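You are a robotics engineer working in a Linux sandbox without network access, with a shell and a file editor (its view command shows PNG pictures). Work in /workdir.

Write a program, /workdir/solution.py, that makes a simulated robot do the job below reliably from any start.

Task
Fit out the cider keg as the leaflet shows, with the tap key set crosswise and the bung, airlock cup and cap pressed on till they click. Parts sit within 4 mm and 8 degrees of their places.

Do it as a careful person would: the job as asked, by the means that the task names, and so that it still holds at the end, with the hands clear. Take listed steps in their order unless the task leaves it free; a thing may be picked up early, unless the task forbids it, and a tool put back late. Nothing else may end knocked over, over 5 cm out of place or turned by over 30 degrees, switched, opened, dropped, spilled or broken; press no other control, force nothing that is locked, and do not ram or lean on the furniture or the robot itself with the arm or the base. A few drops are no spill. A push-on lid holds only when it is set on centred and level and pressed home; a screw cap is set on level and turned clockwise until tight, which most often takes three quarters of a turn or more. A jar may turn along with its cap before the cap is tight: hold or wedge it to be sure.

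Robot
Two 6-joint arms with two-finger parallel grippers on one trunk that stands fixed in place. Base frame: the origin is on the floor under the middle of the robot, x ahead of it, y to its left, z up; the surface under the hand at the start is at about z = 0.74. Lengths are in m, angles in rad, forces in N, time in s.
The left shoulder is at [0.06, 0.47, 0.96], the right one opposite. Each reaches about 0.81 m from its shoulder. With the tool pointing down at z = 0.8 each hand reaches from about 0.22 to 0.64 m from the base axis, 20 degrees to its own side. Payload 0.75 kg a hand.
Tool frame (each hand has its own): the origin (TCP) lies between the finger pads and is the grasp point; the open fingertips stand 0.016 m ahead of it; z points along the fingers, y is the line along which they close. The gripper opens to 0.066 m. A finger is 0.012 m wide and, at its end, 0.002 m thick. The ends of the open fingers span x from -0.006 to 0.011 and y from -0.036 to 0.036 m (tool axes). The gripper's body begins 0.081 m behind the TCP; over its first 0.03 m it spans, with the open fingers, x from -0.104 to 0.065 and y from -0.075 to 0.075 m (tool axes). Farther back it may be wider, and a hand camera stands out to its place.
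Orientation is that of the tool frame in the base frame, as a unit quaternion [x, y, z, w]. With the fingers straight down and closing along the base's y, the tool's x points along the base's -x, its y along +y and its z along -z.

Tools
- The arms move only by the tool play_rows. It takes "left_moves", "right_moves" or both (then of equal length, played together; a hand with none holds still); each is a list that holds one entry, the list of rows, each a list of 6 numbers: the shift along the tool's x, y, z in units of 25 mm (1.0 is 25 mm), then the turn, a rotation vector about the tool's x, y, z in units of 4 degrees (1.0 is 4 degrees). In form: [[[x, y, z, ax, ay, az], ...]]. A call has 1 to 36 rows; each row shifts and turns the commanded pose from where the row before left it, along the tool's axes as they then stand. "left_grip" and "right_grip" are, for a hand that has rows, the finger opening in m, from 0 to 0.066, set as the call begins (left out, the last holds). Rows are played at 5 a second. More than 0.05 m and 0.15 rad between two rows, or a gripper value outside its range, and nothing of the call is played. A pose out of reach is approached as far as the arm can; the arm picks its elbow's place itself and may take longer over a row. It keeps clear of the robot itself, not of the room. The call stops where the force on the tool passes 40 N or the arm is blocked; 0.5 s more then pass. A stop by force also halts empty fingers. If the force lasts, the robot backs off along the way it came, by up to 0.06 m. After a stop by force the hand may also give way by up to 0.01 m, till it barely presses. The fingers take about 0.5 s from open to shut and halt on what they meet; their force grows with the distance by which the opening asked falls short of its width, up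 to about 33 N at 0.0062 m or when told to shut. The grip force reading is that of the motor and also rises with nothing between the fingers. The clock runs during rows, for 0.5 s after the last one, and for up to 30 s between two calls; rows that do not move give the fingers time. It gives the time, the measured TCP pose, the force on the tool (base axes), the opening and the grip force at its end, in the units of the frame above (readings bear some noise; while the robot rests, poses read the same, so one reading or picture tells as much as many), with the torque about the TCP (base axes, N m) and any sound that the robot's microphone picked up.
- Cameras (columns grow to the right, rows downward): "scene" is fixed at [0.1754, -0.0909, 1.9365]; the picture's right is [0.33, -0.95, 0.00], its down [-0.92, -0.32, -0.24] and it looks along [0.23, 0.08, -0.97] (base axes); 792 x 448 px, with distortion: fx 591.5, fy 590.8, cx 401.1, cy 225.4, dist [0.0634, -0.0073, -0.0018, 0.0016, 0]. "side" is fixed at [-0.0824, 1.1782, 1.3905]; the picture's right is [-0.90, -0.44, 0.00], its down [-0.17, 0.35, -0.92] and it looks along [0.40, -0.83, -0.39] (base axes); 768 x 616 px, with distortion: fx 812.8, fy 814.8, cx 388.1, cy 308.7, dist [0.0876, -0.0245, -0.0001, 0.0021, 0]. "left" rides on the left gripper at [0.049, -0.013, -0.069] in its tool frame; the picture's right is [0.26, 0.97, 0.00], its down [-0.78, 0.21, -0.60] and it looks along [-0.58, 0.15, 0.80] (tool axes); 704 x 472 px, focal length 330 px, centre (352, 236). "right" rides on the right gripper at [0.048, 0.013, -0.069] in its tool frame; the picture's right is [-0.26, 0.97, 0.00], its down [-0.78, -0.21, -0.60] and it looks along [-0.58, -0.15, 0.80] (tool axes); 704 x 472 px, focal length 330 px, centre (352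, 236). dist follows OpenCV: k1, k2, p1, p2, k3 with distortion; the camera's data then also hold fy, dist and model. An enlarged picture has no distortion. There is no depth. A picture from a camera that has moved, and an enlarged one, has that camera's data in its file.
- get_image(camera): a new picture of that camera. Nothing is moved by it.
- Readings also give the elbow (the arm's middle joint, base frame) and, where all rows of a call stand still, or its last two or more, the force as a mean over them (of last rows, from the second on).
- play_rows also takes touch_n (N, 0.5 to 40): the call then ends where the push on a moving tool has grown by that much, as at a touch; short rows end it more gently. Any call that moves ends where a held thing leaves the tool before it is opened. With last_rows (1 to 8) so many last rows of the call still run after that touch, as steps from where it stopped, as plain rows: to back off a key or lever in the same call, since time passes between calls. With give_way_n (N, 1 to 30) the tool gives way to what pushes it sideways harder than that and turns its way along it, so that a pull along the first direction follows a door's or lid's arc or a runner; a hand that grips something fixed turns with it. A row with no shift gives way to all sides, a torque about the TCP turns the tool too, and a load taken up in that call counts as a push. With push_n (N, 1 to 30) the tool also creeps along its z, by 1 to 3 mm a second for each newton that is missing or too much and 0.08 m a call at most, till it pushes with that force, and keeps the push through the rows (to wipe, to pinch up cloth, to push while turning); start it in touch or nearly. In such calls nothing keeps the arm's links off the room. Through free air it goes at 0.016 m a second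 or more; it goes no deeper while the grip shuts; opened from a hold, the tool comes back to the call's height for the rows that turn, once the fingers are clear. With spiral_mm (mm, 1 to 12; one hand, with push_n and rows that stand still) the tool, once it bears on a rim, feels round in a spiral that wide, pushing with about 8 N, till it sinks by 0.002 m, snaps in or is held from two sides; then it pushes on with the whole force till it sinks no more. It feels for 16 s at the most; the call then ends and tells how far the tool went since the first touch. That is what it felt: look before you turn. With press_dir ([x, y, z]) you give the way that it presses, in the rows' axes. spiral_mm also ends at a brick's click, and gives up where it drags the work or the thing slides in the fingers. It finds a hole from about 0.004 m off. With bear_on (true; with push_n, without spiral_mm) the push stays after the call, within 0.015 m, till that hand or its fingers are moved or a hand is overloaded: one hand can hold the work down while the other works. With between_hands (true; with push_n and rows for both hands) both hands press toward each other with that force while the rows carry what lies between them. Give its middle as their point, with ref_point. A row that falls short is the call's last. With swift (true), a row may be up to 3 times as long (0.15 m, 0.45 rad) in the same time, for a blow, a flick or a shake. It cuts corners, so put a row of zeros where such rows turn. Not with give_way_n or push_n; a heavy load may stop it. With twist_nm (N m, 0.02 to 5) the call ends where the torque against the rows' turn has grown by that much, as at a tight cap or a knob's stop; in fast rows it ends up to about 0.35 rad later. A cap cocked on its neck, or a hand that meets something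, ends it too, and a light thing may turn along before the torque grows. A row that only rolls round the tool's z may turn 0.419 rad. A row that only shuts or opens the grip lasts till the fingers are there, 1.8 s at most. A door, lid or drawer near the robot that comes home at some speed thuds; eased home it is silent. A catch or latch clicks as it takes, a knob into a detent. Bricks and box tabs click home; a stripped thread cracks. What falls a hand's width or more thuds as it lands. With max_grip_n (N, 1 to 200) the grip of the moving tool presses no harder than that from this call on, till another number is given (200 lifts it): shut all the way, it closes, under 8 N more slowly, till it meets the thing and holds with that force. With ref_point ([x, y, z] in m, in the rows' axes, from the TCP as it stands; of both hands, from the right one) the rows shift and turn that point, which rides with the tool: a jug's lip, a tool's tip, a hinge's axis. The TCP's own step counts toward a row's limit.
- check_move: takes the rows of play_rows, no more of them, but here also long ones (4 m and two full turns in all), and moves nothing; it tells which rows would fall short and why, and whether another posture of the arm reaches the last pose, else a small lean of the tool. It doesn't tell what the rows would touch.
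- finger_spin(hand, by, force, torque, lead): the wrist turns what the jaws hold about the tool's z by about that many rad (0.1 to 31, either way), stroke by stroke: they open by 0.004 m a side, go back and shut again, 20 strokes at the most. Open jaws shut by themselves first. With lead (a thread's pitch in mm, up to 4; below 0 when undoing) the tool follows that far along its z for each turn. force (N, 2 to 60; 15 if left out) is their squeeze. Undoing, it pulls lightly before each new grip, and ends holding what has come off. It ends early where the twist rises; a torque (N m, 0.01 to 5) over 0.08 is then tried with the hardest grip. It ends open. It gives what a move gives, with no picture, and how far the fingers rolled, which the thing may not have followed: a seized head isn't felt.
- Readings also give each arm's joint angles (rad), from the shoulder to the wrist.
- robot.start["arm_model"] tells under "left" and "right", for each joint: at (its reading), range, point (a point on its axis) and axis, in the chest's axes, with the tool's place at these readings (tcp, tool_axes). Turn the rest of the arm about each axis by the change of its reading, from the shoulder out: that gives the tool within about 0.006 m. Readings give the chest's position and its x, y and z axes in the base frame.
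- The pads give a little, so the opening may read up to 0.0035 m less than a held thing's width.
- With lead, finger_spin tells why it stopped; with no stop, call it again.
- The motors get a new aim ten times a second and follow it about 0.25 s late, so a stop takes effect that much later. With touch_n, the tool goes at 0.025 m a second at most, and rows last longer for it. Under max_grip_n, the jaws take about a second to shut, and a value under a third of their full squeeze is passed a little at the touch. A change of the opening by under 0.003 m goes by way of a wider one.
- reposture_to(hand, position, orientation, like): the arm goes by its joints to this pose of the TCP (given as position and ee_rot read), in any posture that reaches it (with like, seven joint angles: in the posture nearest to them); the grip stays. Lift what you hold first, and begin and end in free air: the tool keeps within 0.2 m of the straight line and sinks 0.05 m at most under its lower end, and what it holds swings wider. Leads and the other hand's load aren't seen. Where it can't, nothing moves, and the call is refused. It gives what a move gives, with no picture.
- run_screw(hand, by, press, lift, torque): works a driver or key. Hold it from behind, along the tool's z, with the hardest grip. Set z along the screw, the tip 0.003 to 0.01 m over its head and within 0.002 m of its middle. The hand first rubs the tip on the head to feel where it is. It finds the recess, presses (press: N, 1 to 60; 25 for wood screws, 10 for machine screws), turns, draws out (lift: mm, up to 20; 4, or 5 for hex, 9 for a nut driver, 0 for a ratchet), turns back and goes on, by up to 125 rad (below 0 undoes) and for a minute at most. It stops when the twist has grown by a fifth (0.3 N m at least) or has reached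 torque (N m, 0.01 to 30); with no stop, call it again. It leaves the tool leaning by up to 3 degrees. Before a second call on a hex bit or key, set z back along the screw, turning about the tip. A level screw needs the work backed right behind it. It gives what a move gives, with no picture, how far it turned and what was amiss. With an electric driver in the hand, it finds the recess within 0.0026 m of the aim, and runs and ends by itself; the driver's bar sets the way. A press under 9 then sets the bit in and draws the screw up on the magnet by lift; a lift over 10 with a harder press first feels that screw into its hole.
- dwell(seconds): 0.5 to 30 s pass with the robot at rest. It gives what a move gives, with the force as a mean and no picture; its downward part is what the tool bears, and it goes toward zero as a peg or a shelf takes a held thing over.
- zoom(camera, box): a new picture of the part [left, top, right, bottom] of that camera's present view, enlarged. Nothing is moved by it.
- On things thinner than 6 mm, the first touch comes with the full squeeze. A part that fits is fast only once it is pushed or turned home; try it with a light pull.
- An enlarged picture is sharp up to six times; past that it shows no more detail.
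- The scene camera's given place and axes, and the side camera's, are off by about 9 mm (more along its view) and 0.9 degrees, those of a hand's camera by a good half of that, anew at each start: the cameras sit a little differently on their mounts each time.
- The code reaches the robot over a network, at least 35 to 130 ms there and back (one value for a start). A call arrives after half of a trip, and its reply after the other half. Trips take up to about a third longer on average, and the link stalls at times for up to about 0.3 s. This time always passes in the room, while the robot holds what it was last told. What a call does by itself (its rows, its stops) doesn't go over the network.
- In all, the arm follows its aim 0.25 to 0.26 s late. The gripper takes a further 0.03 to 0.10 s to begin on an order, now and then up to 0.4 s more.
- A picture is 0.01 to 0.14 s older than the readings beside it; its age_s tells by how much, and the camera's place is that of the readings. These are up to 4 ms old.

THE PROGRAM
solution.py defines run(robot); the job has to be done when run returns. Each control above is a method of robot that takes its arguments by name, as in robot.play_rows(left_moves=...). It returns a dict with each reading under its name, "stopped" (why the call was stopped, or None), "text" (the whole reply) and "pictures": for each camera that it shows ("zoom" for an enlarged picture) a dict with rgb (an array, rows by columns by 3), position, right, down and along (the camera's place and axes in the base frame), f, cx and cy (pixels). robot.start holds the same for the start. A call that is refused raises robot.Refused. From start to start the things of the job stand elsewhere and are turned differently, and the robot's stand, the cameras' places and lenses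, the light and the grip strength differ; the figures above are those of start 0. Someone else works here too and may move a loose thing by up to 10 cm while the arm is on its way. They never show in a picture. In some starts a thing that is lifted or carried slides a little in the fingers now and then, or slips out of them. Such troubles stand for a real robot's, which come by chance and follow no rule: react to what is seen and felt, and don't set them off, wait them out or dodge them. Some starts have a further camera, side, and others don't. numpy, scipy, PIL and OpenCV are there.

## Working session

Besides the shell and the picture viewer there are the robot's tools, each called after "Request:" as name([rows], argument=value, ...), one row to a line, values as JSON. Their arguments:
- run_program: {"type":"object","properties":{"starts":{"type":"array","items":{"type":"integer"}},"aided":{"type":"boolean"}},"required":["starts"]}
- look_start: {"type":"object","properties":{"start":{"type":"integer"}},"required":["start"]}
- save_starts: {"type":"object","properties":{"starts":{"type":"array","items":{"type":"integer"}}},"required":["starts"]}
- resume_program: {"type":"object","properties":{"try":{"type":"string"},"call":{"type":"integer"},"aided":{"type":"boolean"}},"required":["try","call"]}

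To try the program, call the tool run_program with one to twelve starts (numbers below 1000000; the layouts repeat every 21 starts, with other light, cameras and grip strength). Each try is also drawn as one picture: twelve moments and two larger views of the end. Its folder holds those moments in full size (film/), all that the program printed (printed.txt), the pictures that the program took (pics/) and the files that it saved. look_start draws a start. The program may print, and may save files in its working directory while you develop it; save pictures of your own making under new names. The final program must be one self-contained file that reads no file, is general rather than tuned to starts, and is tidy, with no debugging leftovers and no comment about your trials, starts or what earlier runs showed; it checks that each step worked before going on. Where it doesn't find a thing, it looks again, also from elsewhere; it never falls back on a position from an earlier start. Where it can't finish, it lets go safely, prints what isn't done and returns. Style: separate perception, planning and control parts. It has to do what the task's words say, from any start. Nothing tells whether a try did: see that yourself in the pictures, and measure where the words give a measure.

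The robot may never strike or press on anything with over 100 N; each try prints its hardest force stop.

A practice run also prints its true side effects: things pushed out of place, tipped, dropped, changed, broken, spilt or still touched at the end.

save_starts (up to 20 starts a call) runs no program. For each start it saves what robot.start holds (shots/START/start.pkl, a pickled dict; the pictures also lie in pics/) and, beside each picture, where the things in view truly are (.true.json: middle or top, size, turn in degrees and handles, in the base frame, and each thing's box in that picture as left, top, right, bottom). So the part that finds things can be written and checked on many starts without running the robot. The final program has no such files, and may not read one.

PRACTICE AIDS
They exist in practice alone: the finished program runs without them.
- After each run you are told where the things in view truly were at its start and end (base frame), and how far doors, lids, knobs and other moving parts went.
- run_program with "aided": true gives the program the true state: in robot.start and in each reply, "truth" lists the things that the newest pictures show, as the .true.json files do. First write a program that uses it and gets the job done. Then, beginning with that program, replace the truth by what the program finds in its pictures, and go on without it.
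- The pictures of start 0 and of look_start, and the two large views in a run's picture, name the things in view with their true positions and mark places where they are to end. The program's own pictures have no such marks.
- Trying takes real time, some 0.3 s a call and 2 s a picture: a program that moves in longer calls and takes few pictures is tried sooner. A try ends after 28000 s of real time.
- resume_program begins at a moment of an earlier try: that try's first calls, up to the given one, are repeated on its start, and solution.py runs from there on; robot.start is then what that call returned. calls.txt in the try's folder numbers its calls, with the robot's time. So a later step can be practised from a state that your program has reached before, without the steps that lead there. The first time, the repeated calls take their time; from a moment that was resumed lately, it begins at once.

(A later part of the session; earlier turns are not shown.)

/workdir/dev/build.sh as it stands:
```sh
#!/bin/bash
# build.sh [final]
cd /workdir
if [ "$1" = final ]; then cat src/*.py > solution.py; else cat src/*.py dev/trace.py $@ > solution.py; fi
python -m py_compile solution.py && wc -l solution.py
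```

```bash
cd /workdir; ls; wc -l src/*.py solution.py; cat src/h_job.py
```

```text
__pycache__
dev
pics
runs
shots
solution.py
src
start0
   229 src/a_math.py
   176 src/b_shapes.py
   237 src/c_vision.py
   101 src/d_belief.py
   316 src/e_sight.py
   430 src/f_plan.py
   167 src/g_control.py
   463 src/h_job.py
  2229 solution.py
  4348 total


# ======================================================================================
# The job
# ======================================================================================

SURVEY = ["keg", "leaflet", "tall block", "low block", "key", "bung", "cap", "bell", "thermometer", "cup"]
ATTEMPTS = 8
PRESSES, TAPS = (6, 10, 14, 18, 22, 26), (4, 8, 12, 16, 20)

# How far a thing may be from where it is believed: after the fingers shut on it, after it
# was carried or pressed, after it was let go in its seat, and after it stood unwatched.
GRASPED = spread((1.0 * MM, 0.3 * MM, 1.0 * MM), (1.5 * DEG, 2.5 * DEG, 1.5 * DEG))
CARRIED = spread((2.0 * MM, 0.2 * MM, 2.0 * MM), (0.7 * DEG, 3 * DEG, 0.7 * DEG))
SEATED = spread((0.4 * MM, 0.4 * MM, 3 * MM), (1 * DEG, 1 * DEG, 3 * DEG))
LATCHED = spread((0.3 * MM, 0.3 * MM, 0.7 * MM), (0.5 * DEG, 0.5 * DEG, 3 * DEG))
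TURNED = spread((1 * MM, 1 * MM, 0), (0, 0, 4 * DEG))
UNWATCHED = spread((0.5 * MM, 0.5 * MM, 0), (0, 0, 0.1 * DEG))


class Job:
    def __init__(self, robot):
        self.belief = Belief({side: Kinematics(side, robot.start) for side in SIDES})
        self.control = Control(robot, self.belief)
        self.sight = Sight(robot, self.belief)
        self.planner = Planner(self.belief)
        self.refusal = robot.Refused
        self.held, self.shoved, self.taken, self.clicked, self.doubted = None, np.eye(4), set(), set(), set()

    # ----- getting about -----

    def travel(self, side, goal, wanted=35 * MM):
        path = None if goal is None else self.planner.path(side, goal, self.belief.opening[side], wanted)
        if path is None:
            raise Setback(f"there is no free way for the {side} arm")
        self.control.follow(side, path, FAST)

    def park(self, side):
        tool = pose((0.25, 0.62 * SIDES[side], 1.08), leaning(0.6 * SIDES[side], 0))
        if np.linalg.norm(self.belief[side][:3, 3] - tool[:3, 3]) > 0.05:
            self.travel(side, self.belief.arms[side].joints(tool))

    def set_fingers(self, side, opening):
        """Opens or shuts an empty hand, elsewhere if there is no room for that here."""
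        if self.planner.elbow_room(side, opening) < 8 * MM:
            self.park(side)
        self.control.grip(side, opening)

    def approach(self, side, tool_at, look, last):
        """Brings the tool in along tool_at(distance), looking again at each stage."""
        distances = np.array([15, 35, 55, 80, 110]) * MM
        self.travel(side, self.planner.farthest_clear(side, [tool_at(distance) for distance in distances]))
        for distance in (55 * MM, 20 * MM):
            if np.linalg.norm(self.belief[side][:3, 3] - tool_at(0)[:3, 3]) > distance + 10 * MM:
                look()
                self.control.line(side, tool_at(distance))
        look()
        self.control.settle(side, tool_at(last), 1.0 * MM)

    # ----- finding things -----

    def search(self, view, name):
        """Looks for a thing in the block, on the table and, if it has been handled, in its seat."""
        self.belief.drop(name)
        if name == "key" and self.sight.search_on(view.camera, name, "tall block", KEY_HOLES, IN_HOLE):
            return
        if not self.sight.search(view, name) and name in self.taken:
            frames = SEATS[name].frame @ KEY_TURNS[:None if name == "key" else 1]
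            self.sight.search_on(view.camera, name, SEATS[name].base, frames, ASKEW + TURNED)

    def accounted_for(self, name):
        """Whether a thing is known to be in a hand, latched, or shut in under the cap."""
        return (name in self.clicked or name == "bell" and "cap" in self.clicked
                or name in self.belief and self.belief.parent[name] in SIDES)

    def survey(self):
        """Parks the arms and makes sure of everything with the scene camera."""
        for side in SIDES:
            self.park(side)
        view = self.sight.view("scene")
        for name in SURVEY:
            if name in self.doubted or name not in self.belief:
                self.search(view, name)
            elif not self.accounted_for(name) and self.sight.check("scene", name) is False:
                self.search(view, name)
        self.doubted.clear()

    def search_by_hand(self):
        """Looks for what is missing with the hands' cameras, first where the scene camera can't see."""
        points = np.mgrid[0.22:0.84:0.03, -0.6:0.61:0.03, 0:1].reshape(3, -1).T + (TABLE_Z + 20 * MM) * UP
        doubts = np.where(self.sight.in_view("scene", points, self.belief), 1.0, 10.0)
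        for side in 3 * [side for side in SIDES if self.planner.load(side) is None]:
            missing = [name for name in SURVEY if name not in self.belief]
            if not missing:
                return
            odds = doubts * (points[:, 1] * SIDES[side] > -0.15)
            targets = self.planner.random.choice(points, 8, p=odds / odds.sum())
            postures = np.vstack([self.planner.viewpoints(side, point, (0.25, 0.4))[:60:10] for point in targets])
            if len(postures):
                seen = np.array([self.sight.in_view(side, points, self.belief.posed(side, joints)) for joints in postures])
                best = np.argmax(seen @ doubts)
                doubts[seen[best]] *= 0.1
                self.travel(side, postures[best], 50 * MM)
                view = self.sight.view(side)
                for name in missing:
                    self.search(view, name)
                self.park(side)

    def need(self, *names):
        for name in names:
            if name not in self.belief:
                raise Setback(f"the {name} is not to be seen")

    def lose(self, name):
        if not self.accounted_for(name):
            self.doubted.add(name)
        raise Setback(f"the {name} is not where it was")

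    def glance(self, side, name):
        if self.sight.check(side, name) is False:
            self.lose(name)

    def calibrate(self, side):
        """Learns the arm's errors from views of its own fingers and of the keg."""
        self.need("keg")
        self.sight.measure_fingers(self.sight.view(side))
        postures = self.planner.viewpoints(side, apply(self.belief["keg"], (0, 0, 0.12)), (0.24, 0.4))
        if not len(postures):
            raise Setback(f"the {side} hand can't look at the keg")
        for count in range(5):
            self.travel(side, self.planner.least_known(side, postures, "keg") if count else postures[0], 50 * MM)
            if not self.sight.measure(self.sight.view(side), "keg"):
                raise Setback("the keg is not where it was")
        self.park(side)

    # ----- bringing things within reach -----

    def shove_keg(self, trouble):
        """Pushes the keg with the fingertips if that lessens trouble(planner, straying). False if it doesn't."""
        belief, home = self.belief, self.belief["keg"] @ inverse(self.shoved)
        choice = self.planner.shoving(lambda planner: trouble(planner, straying(inverse(home) @ planner.belief["keg"])))
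        side = choice.side
        if side is None:
            return False
        self.park(other(side))
        self.set_fingers(side, 0)
        self.approach(side, lambda back: backed(belief["keg"] @ choice.frame, back), lambda: self.glance(side, "keg"), 0)
        belief.value["keg"] = belief["keg"] @ choice.move
        self.shoved = self.shoved @ choice.move
        self.doubted.add("keg")
        self.control.drag(side, belief["keg"] @ choice.frame)
        self.control.relax(side)
        self.control.line(side, backed(belief[side], STAND_OFF))
        self.survey()
        self.need("keg")
        self.shoved = inverse(home) @ belief["keg"]
        return True

    def turn_key(self):
        """Turns the key in its block if it can then be taken with a better grip."""
        choice, belief = self.planner.key_turning(), self.belief
        side = choice.side
        if side is None:
            return
        self.park(other(side))
        self.close_on("key", choice, lambda: self.glance(side, "key"))
        held = inverse(belief["key"]) @ belief[side]
        belief.loosen("key", TURNED)
        self.control.line(side, belief["key"] @ choice.move @ held, GENTLE, free=False)
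        self.control.relax(side)
        turn = heading_of(inverse(belief["key"]) @ belief[side] @ inverse(held))
        belief.value["key"] = belief.value["key"] @ pose(rotation=rot_about(2, turn))
        self.control.grip(side, choice.opening)
        self.control.line(side, backed(belief[side], STAND_OFF))
        self.glance(side, "key")

    def bring_in_reach(self, name):
        for _ in range(3):
            self.need(name)
            if self.planner.in_reach(name):
                break
            if not self.shove_keg(lambda planner, stray: planner.picking(name).cost + stray + 5 * (stray > 1)):
                break
        self.need(name)
        if self.belief.parent[name] == "tall block":
            self.turn_key()

    def put_keg_back(self):
        for _ in range(3):
            if straying(self.shoved) <= 1 or not self.shove_keg(lambda planner, stray: 10 * stray):
                break

    # ----- taking a part -----

    def close_on(self, name, choice, look):
        side = choice.side
        self.set_fingers(side, choice.opening)
        self.approach(side, lambda back: backed(self.belief[name] @ choice.frame, back), look, 0)
        if abs(self.control.grip(side, 0) - choice.grip.width + 1.5 * MM) > 4.5 * MM:
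            raise Setback(f"the fingers missed the {name}")

    def grasp(self, name, choice):
        side, belief = choice.side, self.belief
        self.close_on(name, choice, lambda: self.glance(side, name))
        held = inverse(belief[side]) @ belief[name]
        belief.put(name, shifted(held, [0, -(held @ choice.frame)[1, 3], 0]), np.zeros((6, 6)), side)
        belief.loosen(name, GRASPED, PAD)
        self.held = choice
        self.taken.add(name)

    def pick(self, name):
        self.bring_in_reach(name)
        choice = self.planner.picking(name)
        if choice.grip is None:
            raise Setback(f"no hand can take the {name}")
        side = choice.side
        self.park(other(side))
        rise = LIFT + (SEATS[name].depth if self.belief.parent[name] else 0)
        self.grasp(name, choice)
        self.control.line(side, shifted(self.belief[side], rise * UP))
        self.sight.track(side, name)

    def pass_over(self, name):
        giver, width = self.held.side, self.held.grip.width
        offer, choice = self.planner.meeting(name, giver, width)
        if choice is None:
            raise Setback(f"the {name} can't be handed over")
        self.travel(giver, self.belief.arms[giver].joints(offer))
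        self.control.relax(giver)
        self.belief.loosen(name, CARRIED, PAD)
        self.grasp(name, choice)
        self.control.grip(giver, min(width + 2 * ROOMS[1], WIDEST))
        self.control.line(giver, backed(self.belief[giver], STAND_OFF))
        self.sight.track(choice.side, name)

    def set_down(self):
        """Puts the part in the hand on a free spot of the table."""
        side, name = self.held.side, self.planner.load(self.held.side)
        choice = self.planner.setting_down(side, name, self.held.grip.width)
        if choice.side is None:
            raise Setback(f"there is no room to put the {name} down")
        self.park(other(side))
        self.approach(side, lambda above: shifted(choice.frame, above * UP), lambda: self.sight.track(side, name), 0)
        self.held = None
        self.belief.put(name, self.belief[name], ASKEW)
        self.doubted.add(name)
        self.control.grip(side, choice.opening)
        self.control.line(side, backed(self.belief[side], STAND_OFF))
        self.survey()

    # ----- fitting a part -----

    def look(self, side, name):
        """Measures the keg, the part's seat and the part."""
        unseen = self.sight.confirm(side, list(dict.fromkeys(("keg", SEATS[name].base, name))), 0.8 * MM)
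        if "keg" in unseen:
            self.lose("keg")
        if name in unseen and name not in self.clicked and not self.sight.track(side, name):
            self.lose(name)

    def offset(self, name):
        """A part's pose in the frame of its seat."""
        return inverse(self.belief[SEATS[name].base] @ SEATS[name].frame) @ self.belief[name]

    def seated(self, name):
        """Whether a part is in its seat, with at most the pressing left to do."""
        if name not in self.belief or self.belief.parent[name] != SEATS[name].base:
            return False
        offset = self.offset(name)
        highest = SEATS[name].depth + 2 * MM if SEATS[name].clicks else 3 * MM
        turned = name == "key" and abs(np.sin(heading_of(offset))) > np.sin(5 * DEG)
        return (np.hypot(*offset[:2, 3]) < 3 * MM and offset[2, 3] < highest and not turned
                and angle_between(offset[:3, 2], UP) < 6 * DEG)

    def done(self, name):
        return name in self.clicked if SEATS[name].clicks else self.seated(name)

    def insert(self, name, choice):
        side, seat, belief, control = choice.side, SEATS[name], self.belief, self.control
        spin, entry = choice.frame @ belief.value[name], min(8 * MM, seat.depth - seat.fall)

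        def tool_at(above):
            return shifted(belief[seat.base] @ seat.frame @ spin @ inverse(belief.value[name]),
                           (seat.depth + above) * UP)

        def look():
            belief.loosen(name, CARRIED, PAD)
            self.look(side, name)

        self.park(other(side))
        belief.loosen("keg", UNWATCHED)
        self.approach(side, tool_at, look, 4 * MM)
        snaps = control.snaps
        control.line(side, tool_at(-entry), GENTLE, free=False)
        if seat.depth - seat.fall > entry:
            look()
            if self.offset(name)[2, 3] > seat.depth - 2 * MM:
                raise Setback(f"the {name} doesn't go in")
        with contextlib.suppress(Setback):
            if seat.depth - seat.fall > entry and control.snaps == snaps:
                control.line(side, tool_at(seat.fall - seat.depth), GENTLE, free=False)
            if not seat.fall and control.snaps == snaps:
                control.push(side, belief[name][:3, 3], PRESSES if seat.clicks else PRESSES[:1])
        self.held, opening = None, self.planner.parting(side, name, self.held.grip)
        belief.put(name, seat.frame @ pose(rotation=rot_about(2, heading_of(self.offset(name)))), SEATED, seat.base)
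        self.let_go(side, name, opening, snaps, ease=not seat.fall)
        self.look(side, name)

    def let_go(self, side, name, opening, snaps, ease=True):
        if ease:
            self.control.relax(side)
        self.control.grip(side, opening)
        self.note_click(name, snaps)
        self.control.line(side, backed(self.belief[side], STAND_OFF))

    def note_click(self, name, snaps):
        seat = SEATS[name]
        if seat.clicks and self.control.snaps > snaps and name not in self.clicked:
            self.clicked.add(name)
            self.belief.put(name, seat.frame @ pose(rotation=rot_about(2, heading_of(self.offset(name)))),
                            LATCHED, seat.base)

    def tap(self, name):
        """Presses a part home with the fingertips."""
        choice, belief = self.planner.tapping(name), self.belief
        side, snaps = choice.side, self.control.snaps
        if side is None:
            raise Setback(f"no hand can press the {name}")
        self.park(other(side))
        self.set_fingers(side, 0)
        self.approach(side, lambda above: shifted(belief[name] @ choice.frame, above * UP),
                      lambda: self.look(side, name), 0)
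        for force in TAPS:
            if self.control.snaps == snaps:
                self.control.settle(side, belief[name] @ choice.frame, 2 * MM)
                self.control.tap(side, belief[name][2, 3] + SHAPES[name].high[2] + 0.8 * MM, force)
        self.note_click(name, snaps)
        self.control.line(side, shifted(belief[side], 25 * MM * UP))

    def press(self, name):
        """Grips a part that is in its seat and presses it home."""
        choice = self.planner.holding(name)
        side, snaps = choice.side, self.control.snaps
        if side is None:
            raise Setback(f"no hand can press the {name}")
        self.park(other(side))
        self.close_on(name, choice, lambda: self.look(side, name))
        with contextlib.suppress(Setback):
            if self.control.snaps == snaps:
                self.control.push(side, self.belief[name][:3, 3], PRESSES[:3] if name in self.clicked else PRESSES)
        self.let_go(side, name, choice.opening, snaps)

    def any_loose(self):
        return self.control.snaps - self.control.pops < len(self.clicked)

    def secure(self):
        """Presses home again what was heard to come loose; it is most often the lowest catch."""
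        for name in ("bung", "cup", "bung", "cap", "bung"):
            if name in self.clicked and self.any_loose():
                (self.press if SEATS[name].hold else self.tap)(name)
        if self.any_loose():
            raise Setback("a part has come loose")

    def fit(self, name):
        seat = SEATS[name]
        if self.held and self.planner.load(self.held.side) != name:
            self.set_down()
        self.need("keg", seat.base)
        if not self.seated(name):
            if self.held is None:
                self.secure()
                self.pick(name)
            self.insert(name, self.ready_grip(name))
            if not self.seated(name):
                raise Setback(f"the {name} doesn't sit right")
        if not self.done(name):
            self.secure()
            (self.tap if seat.fall else self.press)(name)
            if not self.done(name):
                raise Setback(f"the {name} doesn't click")

    def ready_grip(self, name):
        """Passes the part between the hands till one of them can fit it."""
        for _ in range(4):
            side, grip = self.held.side, self.held.grip
            choice = self.planner.fitting(side, name, inverse(self.belief.value[name]), grip.width)
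            if grip.fits and np.isfinite(choice.cost):
                return choice
            self.pass_over(name)
        raise Setback(f"no hand can fit the {name}")

    # ----- the whole job -----

    def fit_all(self, names):
        """Fits those of the parts that aren't in place, and makes sure that all of them then are."""
        for name in names:
            if not self.done(name):
                self.fit(name)
        self.need("keg")
        self.put_keg_back()
        self.secure()
        self.survey()
        if self.any_loose() or not all(map(self.done, names)):
            raise Setback("a part is no longer in its place")

    def get_clear(self):
        """Draws both hands back from whatever they touch."""
        belief, control = self.belief, self.control
        if self.held and belief.opening[self.held.side] < self.held.grip.width - 4.5 * MM:
            belief.drop(self.planner.load(self.held.side))
            self.held = None
        for side in sorted(SIDES, key=lambda side: self.planner.load(side) is not None):
            if self.planner.load(side) is None:
                control.grip(side, min(belief.opening[side] + 2 * ROOMS[1], WIDEST))
            for _ in range(3):
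                if self.planner.elbow_room(side, belief.opening[side]) < 25 * MM:
                    with contextlib.suppress(Setback):
                        control.line(side, shifted(belief[side], 30 * MM * UP) if self.planner.load(side)
                                     else backed(belief[side], 30 * MM), free=False)

    def attempt(self, step, *arguments):
        """Does a step. After a setback it looks afresh; after every third, it also takes the part anew."""
        for setbacks in range(ATTEMPTS):
            try:
                if setbacks:
                    self.get_clear()
                    self.survey()
                    if self.held and setbacks % 3 == 0:
                        self.set_down()
                    self.search_by_hand()
                return step(*arguments)
            except (Setback, self.refusal) as setback:
                print("Setback:", setback)
        raise Setback("too many setbacks")

    def work(self):
        self.attempt(self.survey)
        for side in SIDES:
            self.attempt(self.calibrate, side)
        self.attempt(self.search_by_hand)
        for count in range(1, len(PARTS) + 1):
            self.attempt(self.fit_all, PARTS[:count])

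    def give_up(self, reason):
        """Sets down what is held, gets the hands clear and tells what isn't done."""
        for _ in range(3):
            with contextlib.suppress(Setback, self.refusal):
                self.get_clear()
                if self.held:
                    self.set_down()
                for side in SIDES:
                    self.park(side)
                break
        undone = [f"the {name} is not fitted" for name in PARTS if not self.done(name)]
        print(f"Not finished ({reason}):", "; ".join(undone + ["a catch is loose"] * self.any_loose()))


def run(robot):
    job = Job(robot)
    try:
        job.work()
    except Exception as reason:
        job.give_up(reason)
```

```bash
cd /workdir; dev/build.sh; cat src/e_sight.py src/g_control.py; cat dev/trace.py
```

```text
2229 solution.py


# ======================================================================================
# Perception: finding things and keeping track of them
# ======================================================================================

TABLE_LOW, TABLE_HIGH = np.array([0.17, -0.68]), np.array([0.92, 0.68])
CELL = 2.5 * MM

# Colours as log(red / green) and log(blue / green), less those of the table, and how many
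# times as strong they can look.
TINTS = {"keg": (0.42, -0.39, 1.2), "tall block": (0.26, -0.26, 1.2), "low block": (0.23, -0.23, 1.2),
         "key": (0.39, -0.36, 1.2), "thermometer": (0.13, -0.08, 2.2), "bung": (0.67, -0.36, 1.3),
         "cup": (0.08, -0.06, 3.2), "bell": (0.28, -0.72, 1.5), "cap": (0.84, -0.11, 1.4),
         "leaflet": (0.13, -0.1, 2.0)}

# The ways a thing can rest: its tilt, and the angles (degrees) that it may be turned to.
ANY_WAY, HALF_WAY = range(0, 360, 15), range(0, 180, 15)
RESTS = {"keg": [(0, range(0, 360, 10))], "tall block": [(0, range(0, 180, 8))],
         "low block": [(0, range(0, 90, 10))], "leaflet": [(0, range(-126, -50, 4))],
         "key": [(80, ANY_WAY), (180, HALF_WAY)],
         "thermometer": [(0, [0]), (180, [0]), (74, ANY_WAY)],
         "bung": [(0, [0]), (180, [0]), (66, ANY_WAY), (90, ANY_WAY)],
         "cup": [(0, [0]), (180, [0]), (90, ANY_WAY)],
         "bell": [(0, [0]), (180, [0]), (90, ANY_WAY)],
         "cap": [(0, [0]), (180, [0]), (90, ANY_WAY)]}

# The radii of the mouths of the parts that look much the same either way up.
MOUTHS = {"bell": 9 * MM, "cap": 18.3 * MM}

KEY_TURNS = pose(rotation=rot_about(2, np.arange(0, 180, 30) * DEG))
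KEY_HOLES = (pose(np.array([[33, 0, 48], [-33, 0, 48]]) * MM)[:, None] @ KEY_TURNS).reshape(-1, 4, 4)
IN_HOLE = spread(0.7 * MM, (1 * DEG, 1 * DEG, 10 * DEG))

ENOUGH_EDGES = 25
FIT_NOISE = spread(0.2 * MM, 0.15 * DEG)
SLID = spread((3 * MM, 0.2 * MM, 3 * MM), (1 * DEG, 5 * DEG, 1 * DEG))
ASKEW = spread((1.5 * MM, 1.5 * MM, 4 * MM), 4 * DEG)
READING_NOISE = spread(0.35 * MM, 0.1 * DEG)


@functools.lru_cache(None)
def filling(name):
    """Points all through a thing, in its own frame."""
    shape = SHAPES[name]
    points = np.random.default_rng(0).uniform(shape.low, shape.high, (6000, 3))
    return points[shape.distance(points) < 0][:500]


def resting(name, turn, spot):
    """The pose of a thing that rests on the table, turned so, with its middle over the spot."""
    shape = SHAPES[name]
    lowest = shape.low[2] if turn[2, 2] > 0.999 else (shape.edges(np.ones(3), 2 * MM)[0] @ turn[2]).min()
    return pose(np.r_[spot[:2] - (turn @ shape.middle)[:2], TABLE_Z - lowest], turn)


def colour_logs(rgb):
    logs = np.log(rgb + 10)
    return np.stack([logs[..., 0] - logs[..., 1], logs[..., 2] - logs[..., 1], logs.mean(-1)], -1)


def likeness(name, colours):
    """How well colours, less that of the table round them, go with a thing (0 to 1)."""
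    tint, most = np.array(TINTS[name][:2]), TINTS[name][2]
    nearest = np.clip(colours[..., :2] @ tint / (tint @ tint), 0.8, most)[..., None] * tint
    alike = np.exp(-0.5 * np.sum((colours[..., :2] - nearest) ** 2, -1) / (0.028 + 0.11 * np.linalg.norm(tint)) ** 2)
    return alike * np.clip(colours[..., 2] / 0.16, 0, 1) if SHAPES[name].clear else alike


def gapes(view, name, frame):
    """Whether the upper end of a standing part is darker than its rim, as its mouth is."""
    shape, angles = SHAPES[name], np.arange(0, 360, 10) * DEG
    centre = apply(frame, shape.middle) + shape.middle[2] * UP
    radii = np.array([0.3 * MOUTHS[name], 0.7 * MOUTHS[name], (MOUTHS[name] + shape.high[0]) / 2])
    shades = view.sample(view.project(centre + radii[:, None, None] * rot_about(2, angles)[:, :, 0])).mean(-1)
    return np.median(shades[:2]) < 0.9 * np.median(shades[2])


class TableMap:
    """What a view shows of the table, as colours on a level grid."""

    def __init__(self, view, covers):
        self.view = view
        self.grid = np.stack(np.meshgrid(*(np.arange(a, b, CELL) for a, b in zip(TABLE_LOW, TABLE_HIGH)),
                                         TABLE_Z, indexing="ij"), -1)[:, :, 0]
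        pixels = view.project(self.grid)
        coarse = self.grid[::2, ::2]
        behind = hidden(coarse.reshape(-1, 3), view.eye, covers).reshape(coarse.shape[:2])
        behind = behind.repeat(2, 0).repeat(2, 1)[:len(pixels), :pixels.shape[1]]
        self.free = view.contains(pixels) & ~behind
        logs = colour_logs(view.sample(pixels))
        usual = np.median(logs[self.free], 0) if self.free.any() else np.zeros(3)
        bare = (self.free & (np.linalg.norm(logs[..., :2] - usual[:2], axis=-1) < 0.06))[..., None].astype(np.float32)
        sums = cv2.GaussianBlur(np.concatenate([logs * bare, bare], -1), (0, 0), 16)
        self.ground = (sums[..., :3] + 0.01 * usual) / (sums[..., 3:] + 0.01)
        self.colours = logs - self.ground

    def ground_at(self, point):
        behind = self.view.on_level(self.view.project(point), TABLE_Z)
        i, j = np.clip(((behind[:2] - TABLE_LOW) / CELL).astype(int), 0, np.array(self.free.shape) - 1)
        return self.ground[i, j]

    def spots(self, name, count):
        """The likeliest places of a thing's middle, by its colour and size."""
        shape = SHAPES[name]
        alike = (likeness(name, self.colours) * self.free).astype(np.float32)
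        size = 0.3 * np.prod((shape.high - shape.low)[:2]) ** 0.5 / CELL
        score = cv2.GaussianBlur(alike, (0, 0), size) - cv2.GaussianBlur(alike, (0, 0), 2.5 * size)
        peaks = np.argwhere((score >= cv2.dilate(score, np.ones((4 * int(size) + 1,) * 2))) & (score > 0.04))
        peaks = peaks[np.argsort(-score[tuple(peaks.T)])[:count]]
        return [self.view.on_level(self.view.project(self.grid[i, j]), TABLE_Z + shape.middle[2]) for i, j in peaks]


class Sight:
    """Takes pictures and enters what they show into the belief."""

    def __init__(self, robot, belief):
        self.robot, self.belief = robot, belief
        self.lenses = {camera: View.of(robot.start["pictures"][camera]) for camera in ("scene", *SIDES)}
        belief.put("scene camera", self.lenses["scene"].frame, SCENE_CAMERA_ERROR)
        self.mounts = {side: inverse(belief[side]) @ self.lenses[side].frame for side in SIDES}
        for side in SIDES:
            belief.put(side + " camera", self.mounts[side], HAND_CAMERA_ERROR, side)
            belief.put(side + " fingers", np.eye(4), spread(1e-5, 1e-5), side)

    def view(self, camera, point=None, half_width=None):
        """A new picture, enlarged round a point if one is given."""
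        lens = self.lenses[camera].at(self.belief[camera + " camera"])
        half, middle = lens.size / 2, lens.size / 2
        if point is not None:
            half = half * np.clip(half_width / lens.pixel_size(point) / half.min(), 1 / 6, 1)
            middle = np.clip(lens.project(point), half, lens.size - half)
        if camera in SIDES and half[0] > 0.45 * lens.size[0]:
            picture = self.robot.get_image(camera=camera)["pictures"][camera]
        else:
            box_ = np.clip(np.r_[middle - half, middle + half], 0, np.tile(lens.size, 2)).round(1)
            picture = self.robot.zoom(camera=camera, box=box_.tolist())["pictures"]["zoom"]
        view = View.of(picture)
        if camera in SIDES:
            joints = self.belief.arms[camera].joints(view.frame @ inverse(self.mounts[camera]))
            if np.abs(joints - self.belief.joints[camera]).max() < 0.05:
                self.belief.joints[camera] = joints
        view.camera = camera
        return view

    def aligned(self, view):
        return view.at(self.belief[view.camera + " camera"])

    def covers(self, camera, *but):
        """What may stand between a camera and a thing."""
        arms = [(*link, 1.5 * MM if side == camera else 8 * MM) for side in SIDES for link in self.belief.body(side)]
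        return arms + [(*thing, 1.2 * MM) for thing in self.belief.things(*but)]

    def match(self, view, name, shape, covers, noise):
        """Fits a thing near where it is expected. Returns the fit and its prior covariance."""
        expected = self.belief[name]
        prior = self.belief.doubt(name, view.camera + " camera") + noise
        view, middle = self.aligned(view), apply(expected, shape.middle)
        to_middle = lever(middle - expected[:3, 3])[:3]
        across = (view.frame[:3, :2].T @ to_middle)
        doubt = np.sqrt(np.linalg.eigvalsh(across @ prior @ across.T)[-1])
        starts = [expected]
        if doubt > 0.8 * MM:
            cell = max(shape.radius / 70, doubt / 14, view.pixel_size(middle))
            starts += [frame for _, frame in scan(view, shape, [expected], 3.5 * doubt, cell, covers)]
        reach = np.clip(3 * doubt, 1.5 * MM, max(shape.radius / 14, 2.5 * MM))
        fits = [fit_pose([view], shape, start, expected, prior, covers, reach) for start in starts]
        for fit in fits:
            step = step_between(expected, fit.frame)
            fit.score *= np.exp(-max(step @ np.linalg.solve(prior, step) - 9, 0) / 60) * min(fit.count / ENOUGH_EDGES, 1)
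        return max(fits, key=lambda fit: fit.score), prior

    def measure(self, view, name):
        """Corrects the belief by a thing's place in the view. False if it isn't there, None if it is hidden."""
        noise = FIT_NOISE if self.belief.parent[name] == view.camera else FIT_NOISE + READING_NOISE
        fit, prior = self.match(view, name, SHAPES[name], self.covers(view.camera, name), noise)
        if fit.score < least_score(name):
            return None if fit.count < ENOUGH_EDGES else False
        self.belief.learn(name, view.camera + " camera", fit, prior)
        return True

    def check(self, camera, name):
        """Measures a thing in a new picture that is enlarged round it."""
        shape = SHAPES[name]
        doubt = np.sqrt(np.diag(self.belief.doubt(name, camera + " camera"))[:3].max())
        middle = apply(self.belief[name], shape.middle)
        return self.measure(self.view(camera, middle, 1.1 * shape.radius + 3 * doubt + 5 * MM), name)

    def confirm(self, side, names, within=np.inf):
        """Measures things with a hand's camera and returns those that aren't there.

        The scene camera is asked too if one isn't seen, or if the last one's place beside
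        the first is less sure than within.
        """
        view = self.view(side)
        found = {name: [self.measure(view, name)] for name in names}
        if not all(map(any, found.values())) or np.diag(self.belief.doubt(names[-1], names[0]))[:2].max() > within ** 2:
            points = np.array([apply(self.belief[name], SHAPES[name].middle) for name in names])
            view = self.view("scene", points.mean(0), 0.13)
            for name in names:
                found[name].append(self.measure(view, name))
        return [name for name in names if False in found[name] and True not in found[name]]

    def track(self, side, name):
        """Measures a part in a hand or in its seat, searching wider if it has shifted. False if it isn't seen."""
        view, covariance = self.view(side), self.belief.covariance.copy()
        doubt, pivot = (SLID, PAD) if self.belief.parent[name] in SIDES else (ASKEW, None)
        for share in (0, 1, 4):
            self.belief.loosen(name, share * doubt, pivot)
            if self.measure(view, name):
                return True
        self.belief.covariance = covariance
        return False

    def measure_fingers(self, view):
        """Finds where a hand's camera sits by the fingers in its picture."""
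        name = view.camera + " fingers"
        shape = finger_ends(round(self.belief.opening[view.camera] / MM, 1))
        fit, prior = self.match(view, name, shape, [], spread(0.1 * MM, 0.1 * DEG))
        if fit.score > 0.7:
            self.belief.learn(name, view.camera + " camera", fit, prior)
        return fit.score > 0.7

    def table_map(self, view, *but):
        covers = [(shape, frame, margin + 4 * MM) for shape, frame, margin in self.covers(view.camera, *but)]
        return TableMap(self.aligned(view), [*covers, (STAND, np.eye(4), 15 * MM)])

    def in_view(self, camera, points, belief):
        """Which of the points a camera has a clear view of."""
        lens = self.lenses[camera].at(belief[camera + " camera"])
        covers = [(*thing, 15 * MM) for thing in belief.things("cup") + belief.body("left") + belief.body("right")]
        seen = lens.contains(lens.project(points), 25) & (np.linalg.norm(points - lens.eye, axis=1) < 0.0025 * lens.focal)
        seen[seen] = ~hidden(points[seen], lens.eye, covers)
        return seen

    def search(self, view, name):
        """Looks for a thing all over the table that the view shows. False if it isn't there."""
        table, best = self.table_map(view, name), None
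        for spot in table.spots(name, 6):
            if any(np.linalg.norm(apply(frame, shape.middle) - spot) < 25 * MM for shape, frame in self.belief.things()):
                continue
            close = self.view(view.camera, spot, 1.5 * SHAPES[name].radius + 20 * MM)
            fit, prior = self.recognise(self.aligned(close), view.camera, name, spot, table)
            if best is None or fit.score > best[0].score:
                best = fit, prior, close
            if fit.score > least_score(name) + 0.15:
                break
        if best is None or best[0].score < least_score(name):
            return False
        fit, prior, close = best
        turn = fit.frame[:3, :3] if name in PARTS else rot_about(2, heading_of(fit.frame))
        self.belief.put(name, resting(name, turn, apply(fit.frame, SHAPES[name].middle)), prior)
        prior = self.belief.doubt(name, view.camera + " camera") + FIT_NOISE
        fit = fit_pose([self.aligned(close)], SHAPES[name], fit.frame, self.belief[name], prior,
                       self.covers(view.camera, name), 2 * MM)
        self.belief.learn(name, view.camera + " camera", fit, prior)
        return True

    def search_on(self, camera, name, base, frames, doubt):
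        """Looks for a part near some poses on another thing. False if it isn't there."""
        if base not in self.belief:
            return False
        view, scores = self.view(camera, apply(self.belief[base] @ frames, SHAPES[name].middle).mean(0), 70 * MM), []
        for frame in frames:
            self.belief.put(name, frame, doubt, base)
            scores.append(self.match(view, name, SHAPES[name], self.covers(camera, name), FIT_NOISE)[0].score)
        self.belief.put(name, frames[np.argmax(scores)], doubt, base)
        if not self.measure(view, name):
            self.belief.drop(name)
        return name in self.belief

    def recognise(self, view, camera, name, spot, table):
        """The best fit of a thing near a spot, over all the ways that it can rest."""
        shape, covers = SHAPES[name], self.covers(camera, name)
        cell = max(shape.radius / 45, 0.7 * MM)
        best = Fit(None, None, 0.0, 0), None
< truncated lines 278-362 >
...iff(path, axis=0)).max(1))
    gone = np.r_[0, np.cumsum(np.maximum(shifts, 0.27 * turns) + 1e-9)]
    count = int(gone[-1] / pace) + 3
    speeds = np.minimum(np.minimum(np.arange(1, count + 1) / 2, np.arange(count, 0, -1) / 3), 1)
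    marks = np.cumsum(speeds) / speeds.sum() * gone[-1]
    return np.stack([np.interp(marks, gone, column) for column in path.T], -1)


class Control:
    """Drives the arms and keeps the belief's readings up to date.

    A joint moves only once its aim leads it by its SLACK. The robot doesn't tell its aim, so
    that is reckoned from the rows and corrected by where the joints come to rest.
    snaps and pops count the catches that were heard to take and to come loose.
    """

    def __init__(self, robot, belief):
        self.robot, self.belief = robot, belief
        self.snaps = self.pops = 0
        self.read(robot.start)
        self.aim = dict(belief.joints)

    def read(self, reply):
        self.reply = reply
        for side in SIDES:
            self.belief.joints[side] = np.array(reply[side + "_joint angles"])[MOVING_JOINTS]
            self.belief.opening[side] = reply[side + "_finger_gap"]
        heard = str(reply.get("heard"))
        self.snaps += heard.count("snap") + heard.count("click")
        self.pops += heard.count("pop")

    def play(self, side, aims, **options):
        """Leads the arm's aim through the joint angles."""
        arm, joints = self.belief.arms[side], np.vstack([self.aim[side], aims])
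        rows = rows_through(arm.tool(joints - levers(arm, joints) @ DROOP))
        for first in range(0, len(rows), MOST_ROWS):
            self.read(self.robot.play_rows(**{side + "_moves": [rows[first:first + MOST_ROWS]]}, **options))
            if self.reply["stopped"]:
                self.aim[side] = self.belief.joints[side] + levers(arm, self.belief.joints[side]) @ DROOP
                raise Setback(f"the {side} arm was stopped: {self.reply['stopped']}")
        self.aim[side] = aims[-1]

    def follow(self, side, path, pace, free=True):
        """Moves along a path of true joint angles; free is False where the hand may touch something."""
        arm = self.belief.arms[side]
        last = expected = self.belief.joints[side]
        lead, aims, postures = self.aim[side] - last, [], paced(arm, path, pace) - self.belief.value[side]
        for joints, slack in zip(postures, levers(arm, postures) @ SLACK):
            lead = np.clip(lead + 8 * (joints - last), -slack, slack)
            aims.append(joints + lead)
            last, expected = joints, np.clip(expected, aims[-1] - slack, aims[-1] + slack)
        self.play(side, aims)
        size, surprise = min(np.abs(path[-1] - path[0]).max(), 1), self.belief.joints[side] - expected
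        if free:
            self.aim[side] = self.aim[side] + surprise - np.clip((0.55 - 0.4 * size) * surprise, -0.003, 0.003)
        self.belief.loosen(side, np.eye(6) * (0.0006 * size) ** 2)

    def line(self, side, goal, pace=SLOW, free=True):
        """Moves the tool straight to a pose. Returns the step by which it fell short."""
        arm, start = self.belief.arms[side], self.belief[side]
        path = arm.joints(np.array([nudged(start, share * step_between(start, goal)) for share in np.linspace(0, 1, 13)]))
        if not arm.ease(path[1:]).min() > -0.05 or np.abs(np.diff(path, axis=0)).max() > 0.4:
            raise Setback(f"the {side} arm doesn't reach")
        self.follow(side, path, pace, free)
        return step_between(self.belief[side], goal)

    def settle(self, side, goal, within, pace=SLOW):
        """Moves the tool to a pose through free air, till it is there to within a distance."""
        for _ in range(4):
            short = self.line(side, goal, pace)
            if np.linalg.norm(short[:3] * [1, 1, 0.5]) < within and np.linalg.norm(short[3:]) < 12 * within:
                return
        if np.linalg.norm(short[:3]) > 2 * within + 3 * MM:
            raise Setback(f"the {side} hand is held up")

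    def drag(self, side, goal):
        """Moves a heavy thing; the hand aims past the goal by as much as it lags."""
        lag = np.zeros(6)
        for _ in range(3):
            self.line(side, nudged(goal, lag), GENTLE, free=False)
            short = step_between(self.belief[side], goal)
            if np.linalg.norm(short[:2]) < 6 * MM:
                break
            lag[:2] += 0.8 * short[:2]

    def yield_per_newton(self, side, point):
        """How far each joint's aim must lead for a point of the hand to bear down with one newton."""
        jacobian = self.belief.arms[side].jacobian(self.belief.joints[side] + self.belief.value[side])
        return jacobian.T @ np.r_[-UP, np.cross(point - self.belief[side][:3, 3], -UP)] / STIFFNESS

    def push(self, side, point, forces):
        """Bears down at a point with each force in turn till a catch takes, then eases off."""
        snaps = self.snaps
        for force in forces:
            joints, give = self.belief.joints[side], force * self.yield_per_newton(side, point)
            slack = levers(self.belief.arms[side], joints) @ SLACK
            goal = joints + give + np.clip(3 * give, -slack, slack)
            self.play(side, np.linspace(self.aim[side], goal, 4)[[1, 2, 3, 3]])
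            if self.snaps > snaps or np.linalg.norm(self.reply[side + "_contact_force"]) > HARDEST_PUSH:
                break

    def tap(self, side, level, force):
        """Lowers the fingertips on to a level face, presses with one short stroke and lifts them.

        Only the shoulder moves, so that they push straight down; the other joints are braced.
        The way down shows by how much its aim has to lead it.
        """
        arm, start = self.belief.arms[side], self.belief.joints[side]
        slack, tip = SHOULDER * (levers(arm, start) @ SLACK), apply(self.belief[side], FINGERTIP)
        sink = SHOULDER / np.linalg.norm((tip - arm.shoulder)[:2])
        self.play(side, start + slack + np.outer([0, 0.5, 1], sink * max(tip[2] - level - 2.5 * MM, 1 * MM)))
        tip = apply(self.belief[side], FINGERTIP)
        touch = np.where(SHOULDER, self.aim[side] + sink * (tip[2] - level), self.belief.joints[side])
        stroke = touch + np.outer([0, 0.5, 1, 1], force * self.yield_per_newton(side, tip))
        self.play(side, [*stroke, start - slack - sink * 10 * MM])

    def relax(self, side):
        self.play(side, np.linspace(self.aim[side], self.belief.joints[side], 3)[1:])

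    def grip(self, side, opening):
        """Opens or shuts the fingers. Returns the gap that is left."""
        self.play(side, [self.aim[side]], **{side + "_grip": float(opening)})
        return self.belief.opening[side]


# ---------------------------------------------------------------- dev trace (not in the final file)
import pickle as _pk, time as _tm, traceback as _tb, copy as _cp
np.set_printoptions(precision=1, suppress=True, linewidth=220)
_out = open('log.txt', 'w'); _print = print
def print(*a, loud=False, **k):
    _print(*a, file=_out, flush=True)
    if loud: _print(*a)
    elif a and str(a[0]).startswith(('Setback', 'Not finished')): _print(_n(), *a); _print(_n(), 'SETBACK', *a[1:], file=_out)
_T = dict(calls=[], meas=[], moves=[], npic=0, truth={})
class _Rob:
    def __init__(s, r): s.r = r; s.start = r.start; s.Refused = r.Refused
    def __getattr__(s, k):
        def f(**a):
            out = getattr(s.r, k)(**a)
            rec = {x: y for x, y in out.items() if x != 'pictures'}
            rec['pictures'] = {c: {x: y for x, y in p.items() if x != 'rgb'} for c, p in out.get('pictures', {}).items()}
            _T['calls'].append((k, a, rec)); _T['npic'] += len(rec['pictures'])
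            for t in out.get('truth') or []: _T['truth'][t['name']] = t
            if k == 'play_rows':
                known = ('time', 'left', 'right', 'chest')
                odd = [l for l in out['text'].split('\n') if l.strip() and not l.startswith(known)]
                odd = [l for l in odd if not l.startswith(('Played', 'stops so far'))]
                if odd: print('   #%d TEXT' % len(_T['calls']), ' | '.join(odd)[:300])
            return out
        return f
def _n(): return '#%d' % len(_T['calls'])
def _s(v): return '[' + ' '.join('%.1f' % x for x in v) + ']'
def _st(step): return _s(step[:3] / MM) + _s(step[3:] / DEG)
def _wrap(cls, name, before=None, after=None):
    old = getattr(cls, name)
    def new(self, *a, **k):
        c = before(self, *a, **k) if before else None
        out = old(self, *a, **k)
        if after: after(self, c, out, *a, **k)
        return out
    setattr(cls, name, new)
def _view(self, c, out, *a, **k): out.call = len(_T['calls'])
_wrap(Sight, 'view', after=_view)
def _match(self, c, out, view, name, shape, covers, noise):
    fit, prior = out; B = self.belief; e = B[name]
    _T['meas'].append(dict(call=view.call, name=name, cam=self.aligned(view).frame, camera=view.camera, expected=e, frame=fit.frame, score=fit.score, prior=prior,
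                           value=dict(B.value), parent=dict(B.parent), joints=dict(B.joints), opening=dict(B.opening)))
    if view.camera != 'scene' or name != 'key' or fit.score > 0.45:
        print('   #%d see %s/%s %.2f n%d d%s sd%s' % (view.call, view.camera[0], name, fit.score, fit.count, _st(step_between(e, fit.frame)), _s(np.sqrt(np.diag(prior))[:3] / MM)))
_wrap(Sight, 'match', after=_match)
def _search(self, c, out, view, name, *a):
    print('  ', _n(), 'search', view.camera, name, out and _s(apply(self.belief[name], SHAPES[name].middle) / MM) + ' tilt %.0f' % (angle_between(self.belief[name][:3, 2], UP) / DEG))
_wrap(Sight, 'search', after=_search)
def _f0(self, side, *a, **k): return self.belief.joints[side], self.aim[side]
def _f1(self, c, out, side, path, pace, free=True, **k):
    B = self.belief; goal = B.arms[side].tool(path[-1])
    _T['moves'].append(dict(call=len(_T['calls']), side=side, q0=c[0], aim0=c[1], path=path - B.value[side], q=B.joints[side], free=free, pace=pace))
    print('   %s move %s %.0fmm short%s F%s' % (_n(), side[0], np.linalg.norm(goal[:3, 3] - B.arms[side].tool(path[0])[:3, 3]) / MM, _st(step_between(B[side], goal)), _s(self.reply[side + '_contact_force'])))
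_wrap(Control, 'follow', _f0, _f1)
def _p0(self, side, *a, **k): return self.belief[side]
def _p1(self, c, out, side, *a, **k):
    print('   %s push %s %s moved%s F%s lead%s' % (_n(), side[0], 'push' if a else 'relax', _st(step_between(c, self.belief[side])), _s(self.reply[side + '_contact_force']), _s((self.aim[side] - self.belief.joints[side]) * 1e3)))
_wrap(Control, 'push', _p0, _p1); _wrap(Control, 'relax', _p0, _p1)
def _pl(self, c, out, side, aims, **k):
    import sys
    who = sys._getframe(2).f_code.co_name
    if who in ('tap', 'push'):
        B = self.belief; n = [n for n in PARTS if n in B and B.parent[n] in ('keg', 'bung', 'cup', side)][-1]
        where = apply(inverse(B[n]), apply(B[side], FINGERTIP)) - SHAPES[n].high[2] * UP
        print('     %s %s%s F%s lead%s' % (_n(), who, _s(where / MM), _s(self.reply[side + '_contact_force']), _s((self.aim[side] - B.joints[side]) * 1e3)))
_wrap(Control, 'play', after=_pl)
_wrap(Control, 'grip', after=lambda self, c, out, side, o, *a: print('   %s grip %s %.0f -> %.1f F%.0f' % (_n(), side[0], o / MM, out / MM, self.reply[side + '_grasp_force'])))
def _gd(c):
    if c.grip is None: return 'o%.0f c%.1f' % (c.opening * 1e3, c.cost)
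    G = c.grip.frame; p = G[:3, 3] + G[:3, :3] @ PAD
    return '%s x%.0f z%.0f w%.0f p%.0f o%.0f c%.1f' % (c.side[0].upper(), p[0] * 1e3, p[2] * 1e3, c.grip.width * 1e3, np.arctan2(-G[2, 0] - G[2, 1], -G[2, 2]) / DEG, c.opening * 1e3, c.cost)
for _k in [k for k in vars(Job) if not k.startswith('_') and k not in ('travel', 'approach', 'park', 'look', 'work', 'offset', 'attempt', 'note', 'seated', 'any_loose', 'secure', 'ready_grip', 'note_click', 'let_go', 'close_on', 'glance', 'done', 'need', 'lose', 'accounted_for', 'set_fingers', 'search', 'fit_all', 'put_keg_back', 'bring_in_reach')]:
    _wrap(Job, _k, lambda self, *a, _k=_k, **k: print(_n(), 't=%.0f' % self.control.reply['time'], _k.upper(), *[_gd(x) if isinstance(x, Choice) else x for x in a if isinstance(x, (str, Choice))]))
def _look(self, c, out, side, name):
    B = self.belief; seat = B[SEATS[name].base] @ SEATS[name].frame; rel = inverse(seat) @ B[name]
    print('      %s in seat: %s tilt %s' % (name, _s(rel[:3, 3] / MM), _s(rel[:2, 2] / DEG)))
_wrap(Job, 'look', after=_look)
for _k in ('shoving', 'key_turning'):
    _wrap(Planner, _k, after=lambda self, c, out, *a, _k=_k: print('  ', _k, out.side and (out.side, _s(out.frame[:3, 3] / MM), _s(out.move[:2, 3] / MM), '%.0f c%.1f' % (heading_of(out.move) / DEG, out.cost))))
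_wrap(Job, 'give_up', lambda self, e: print(_tb.format_exc()[-200:] if not isinstance(e, Setback) else '', loud=not isinstance(e, Setback)) or print(_tb.format_exc()))
_run = run
def run(robot):
    t0 = _tm.time(); c0 = _tm.process_time()
    try: _run(_Rob(robot))
    except Exception: print(_n(), _tb.format_exc()[-160:], loud=True); print(_tb.format_exc())
    finally:
        _pk.dump(_T, open('trace.pkl', 'wb')); print('real %.0f s cpu %.0f s calls %d pics %d' % (_tm.time() - t0, _tm.process_time() - c0, len(_T['calls']), _T['npic']), loud=True)
def _save(self, *a, **k):
    keep = lambda o, *skip: {x: y for x, y in vars(o).items() if x not in skip}
    _T.setdefault('states', {})[len(_T['calls']) + _T.get('base', 0)] = _pk.dumps(dict(
        belief=keep(self.belief, 'arms'), control=keep(self.control, 'robot', 'belief', 'reply'), start=_T.get('start'),
        held=self.held and (self.planner.load(self.held.side), GRIPS[self.planner.load(self.held.side)].index(self.held.grip), keep(self.held, 'grip')),
        job=keep(self, 'belief', 'control', 'sight', 'planner', 'held', 'refusal')))
for _k in ('pick', 'insert', 'press', 'tap', 'get_clear', 'pass_over'): _wrap(Job, _k, _save)
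def restore(robot, folder, call):
    """A Job as it was at that call of an earlier try."""
    T = _pk.load(open('/workdir/runs/%s/trace.pkl' % folder, 'rb')); now = robot.start
    first = _pk.load(open('/workdir/shots/%d/start.pkl' % int(folder.split('start')[1]), 'rb'))
    robot.start = first; J = Job(robot); robot.start = now; _T['base'] = call
    if call in T.get('states', {}):
        s = _pk.loads(T['states'][call]); vars(J.belief).update(s['belief']); vars(J.control).update(s['control']); vars(J).update(s['job'])
        if s['held']: J.held = Choice(0, grip=GRIPS[s['held'][0]][s['held'][1]]); vars(J.held).update(s['held'][2])
        J.control.reply = [r for k, a, r in T['calls'][:call - T.get('base', 0)] if 'time' in r][-1]
    else:
        m = [m for m in T['meas'] if m['call'] <= call][-1]
        for k, v in m['value'].items(): J.belief.put(k, v, np.eye(6) * 1e-6 if k in SIDES else spread(0.3 * MM, 0.1 * DEG), m['parent'][k])
        J.control.read(now); J.control.aim = dict(J.belief.joints)
    return J
```

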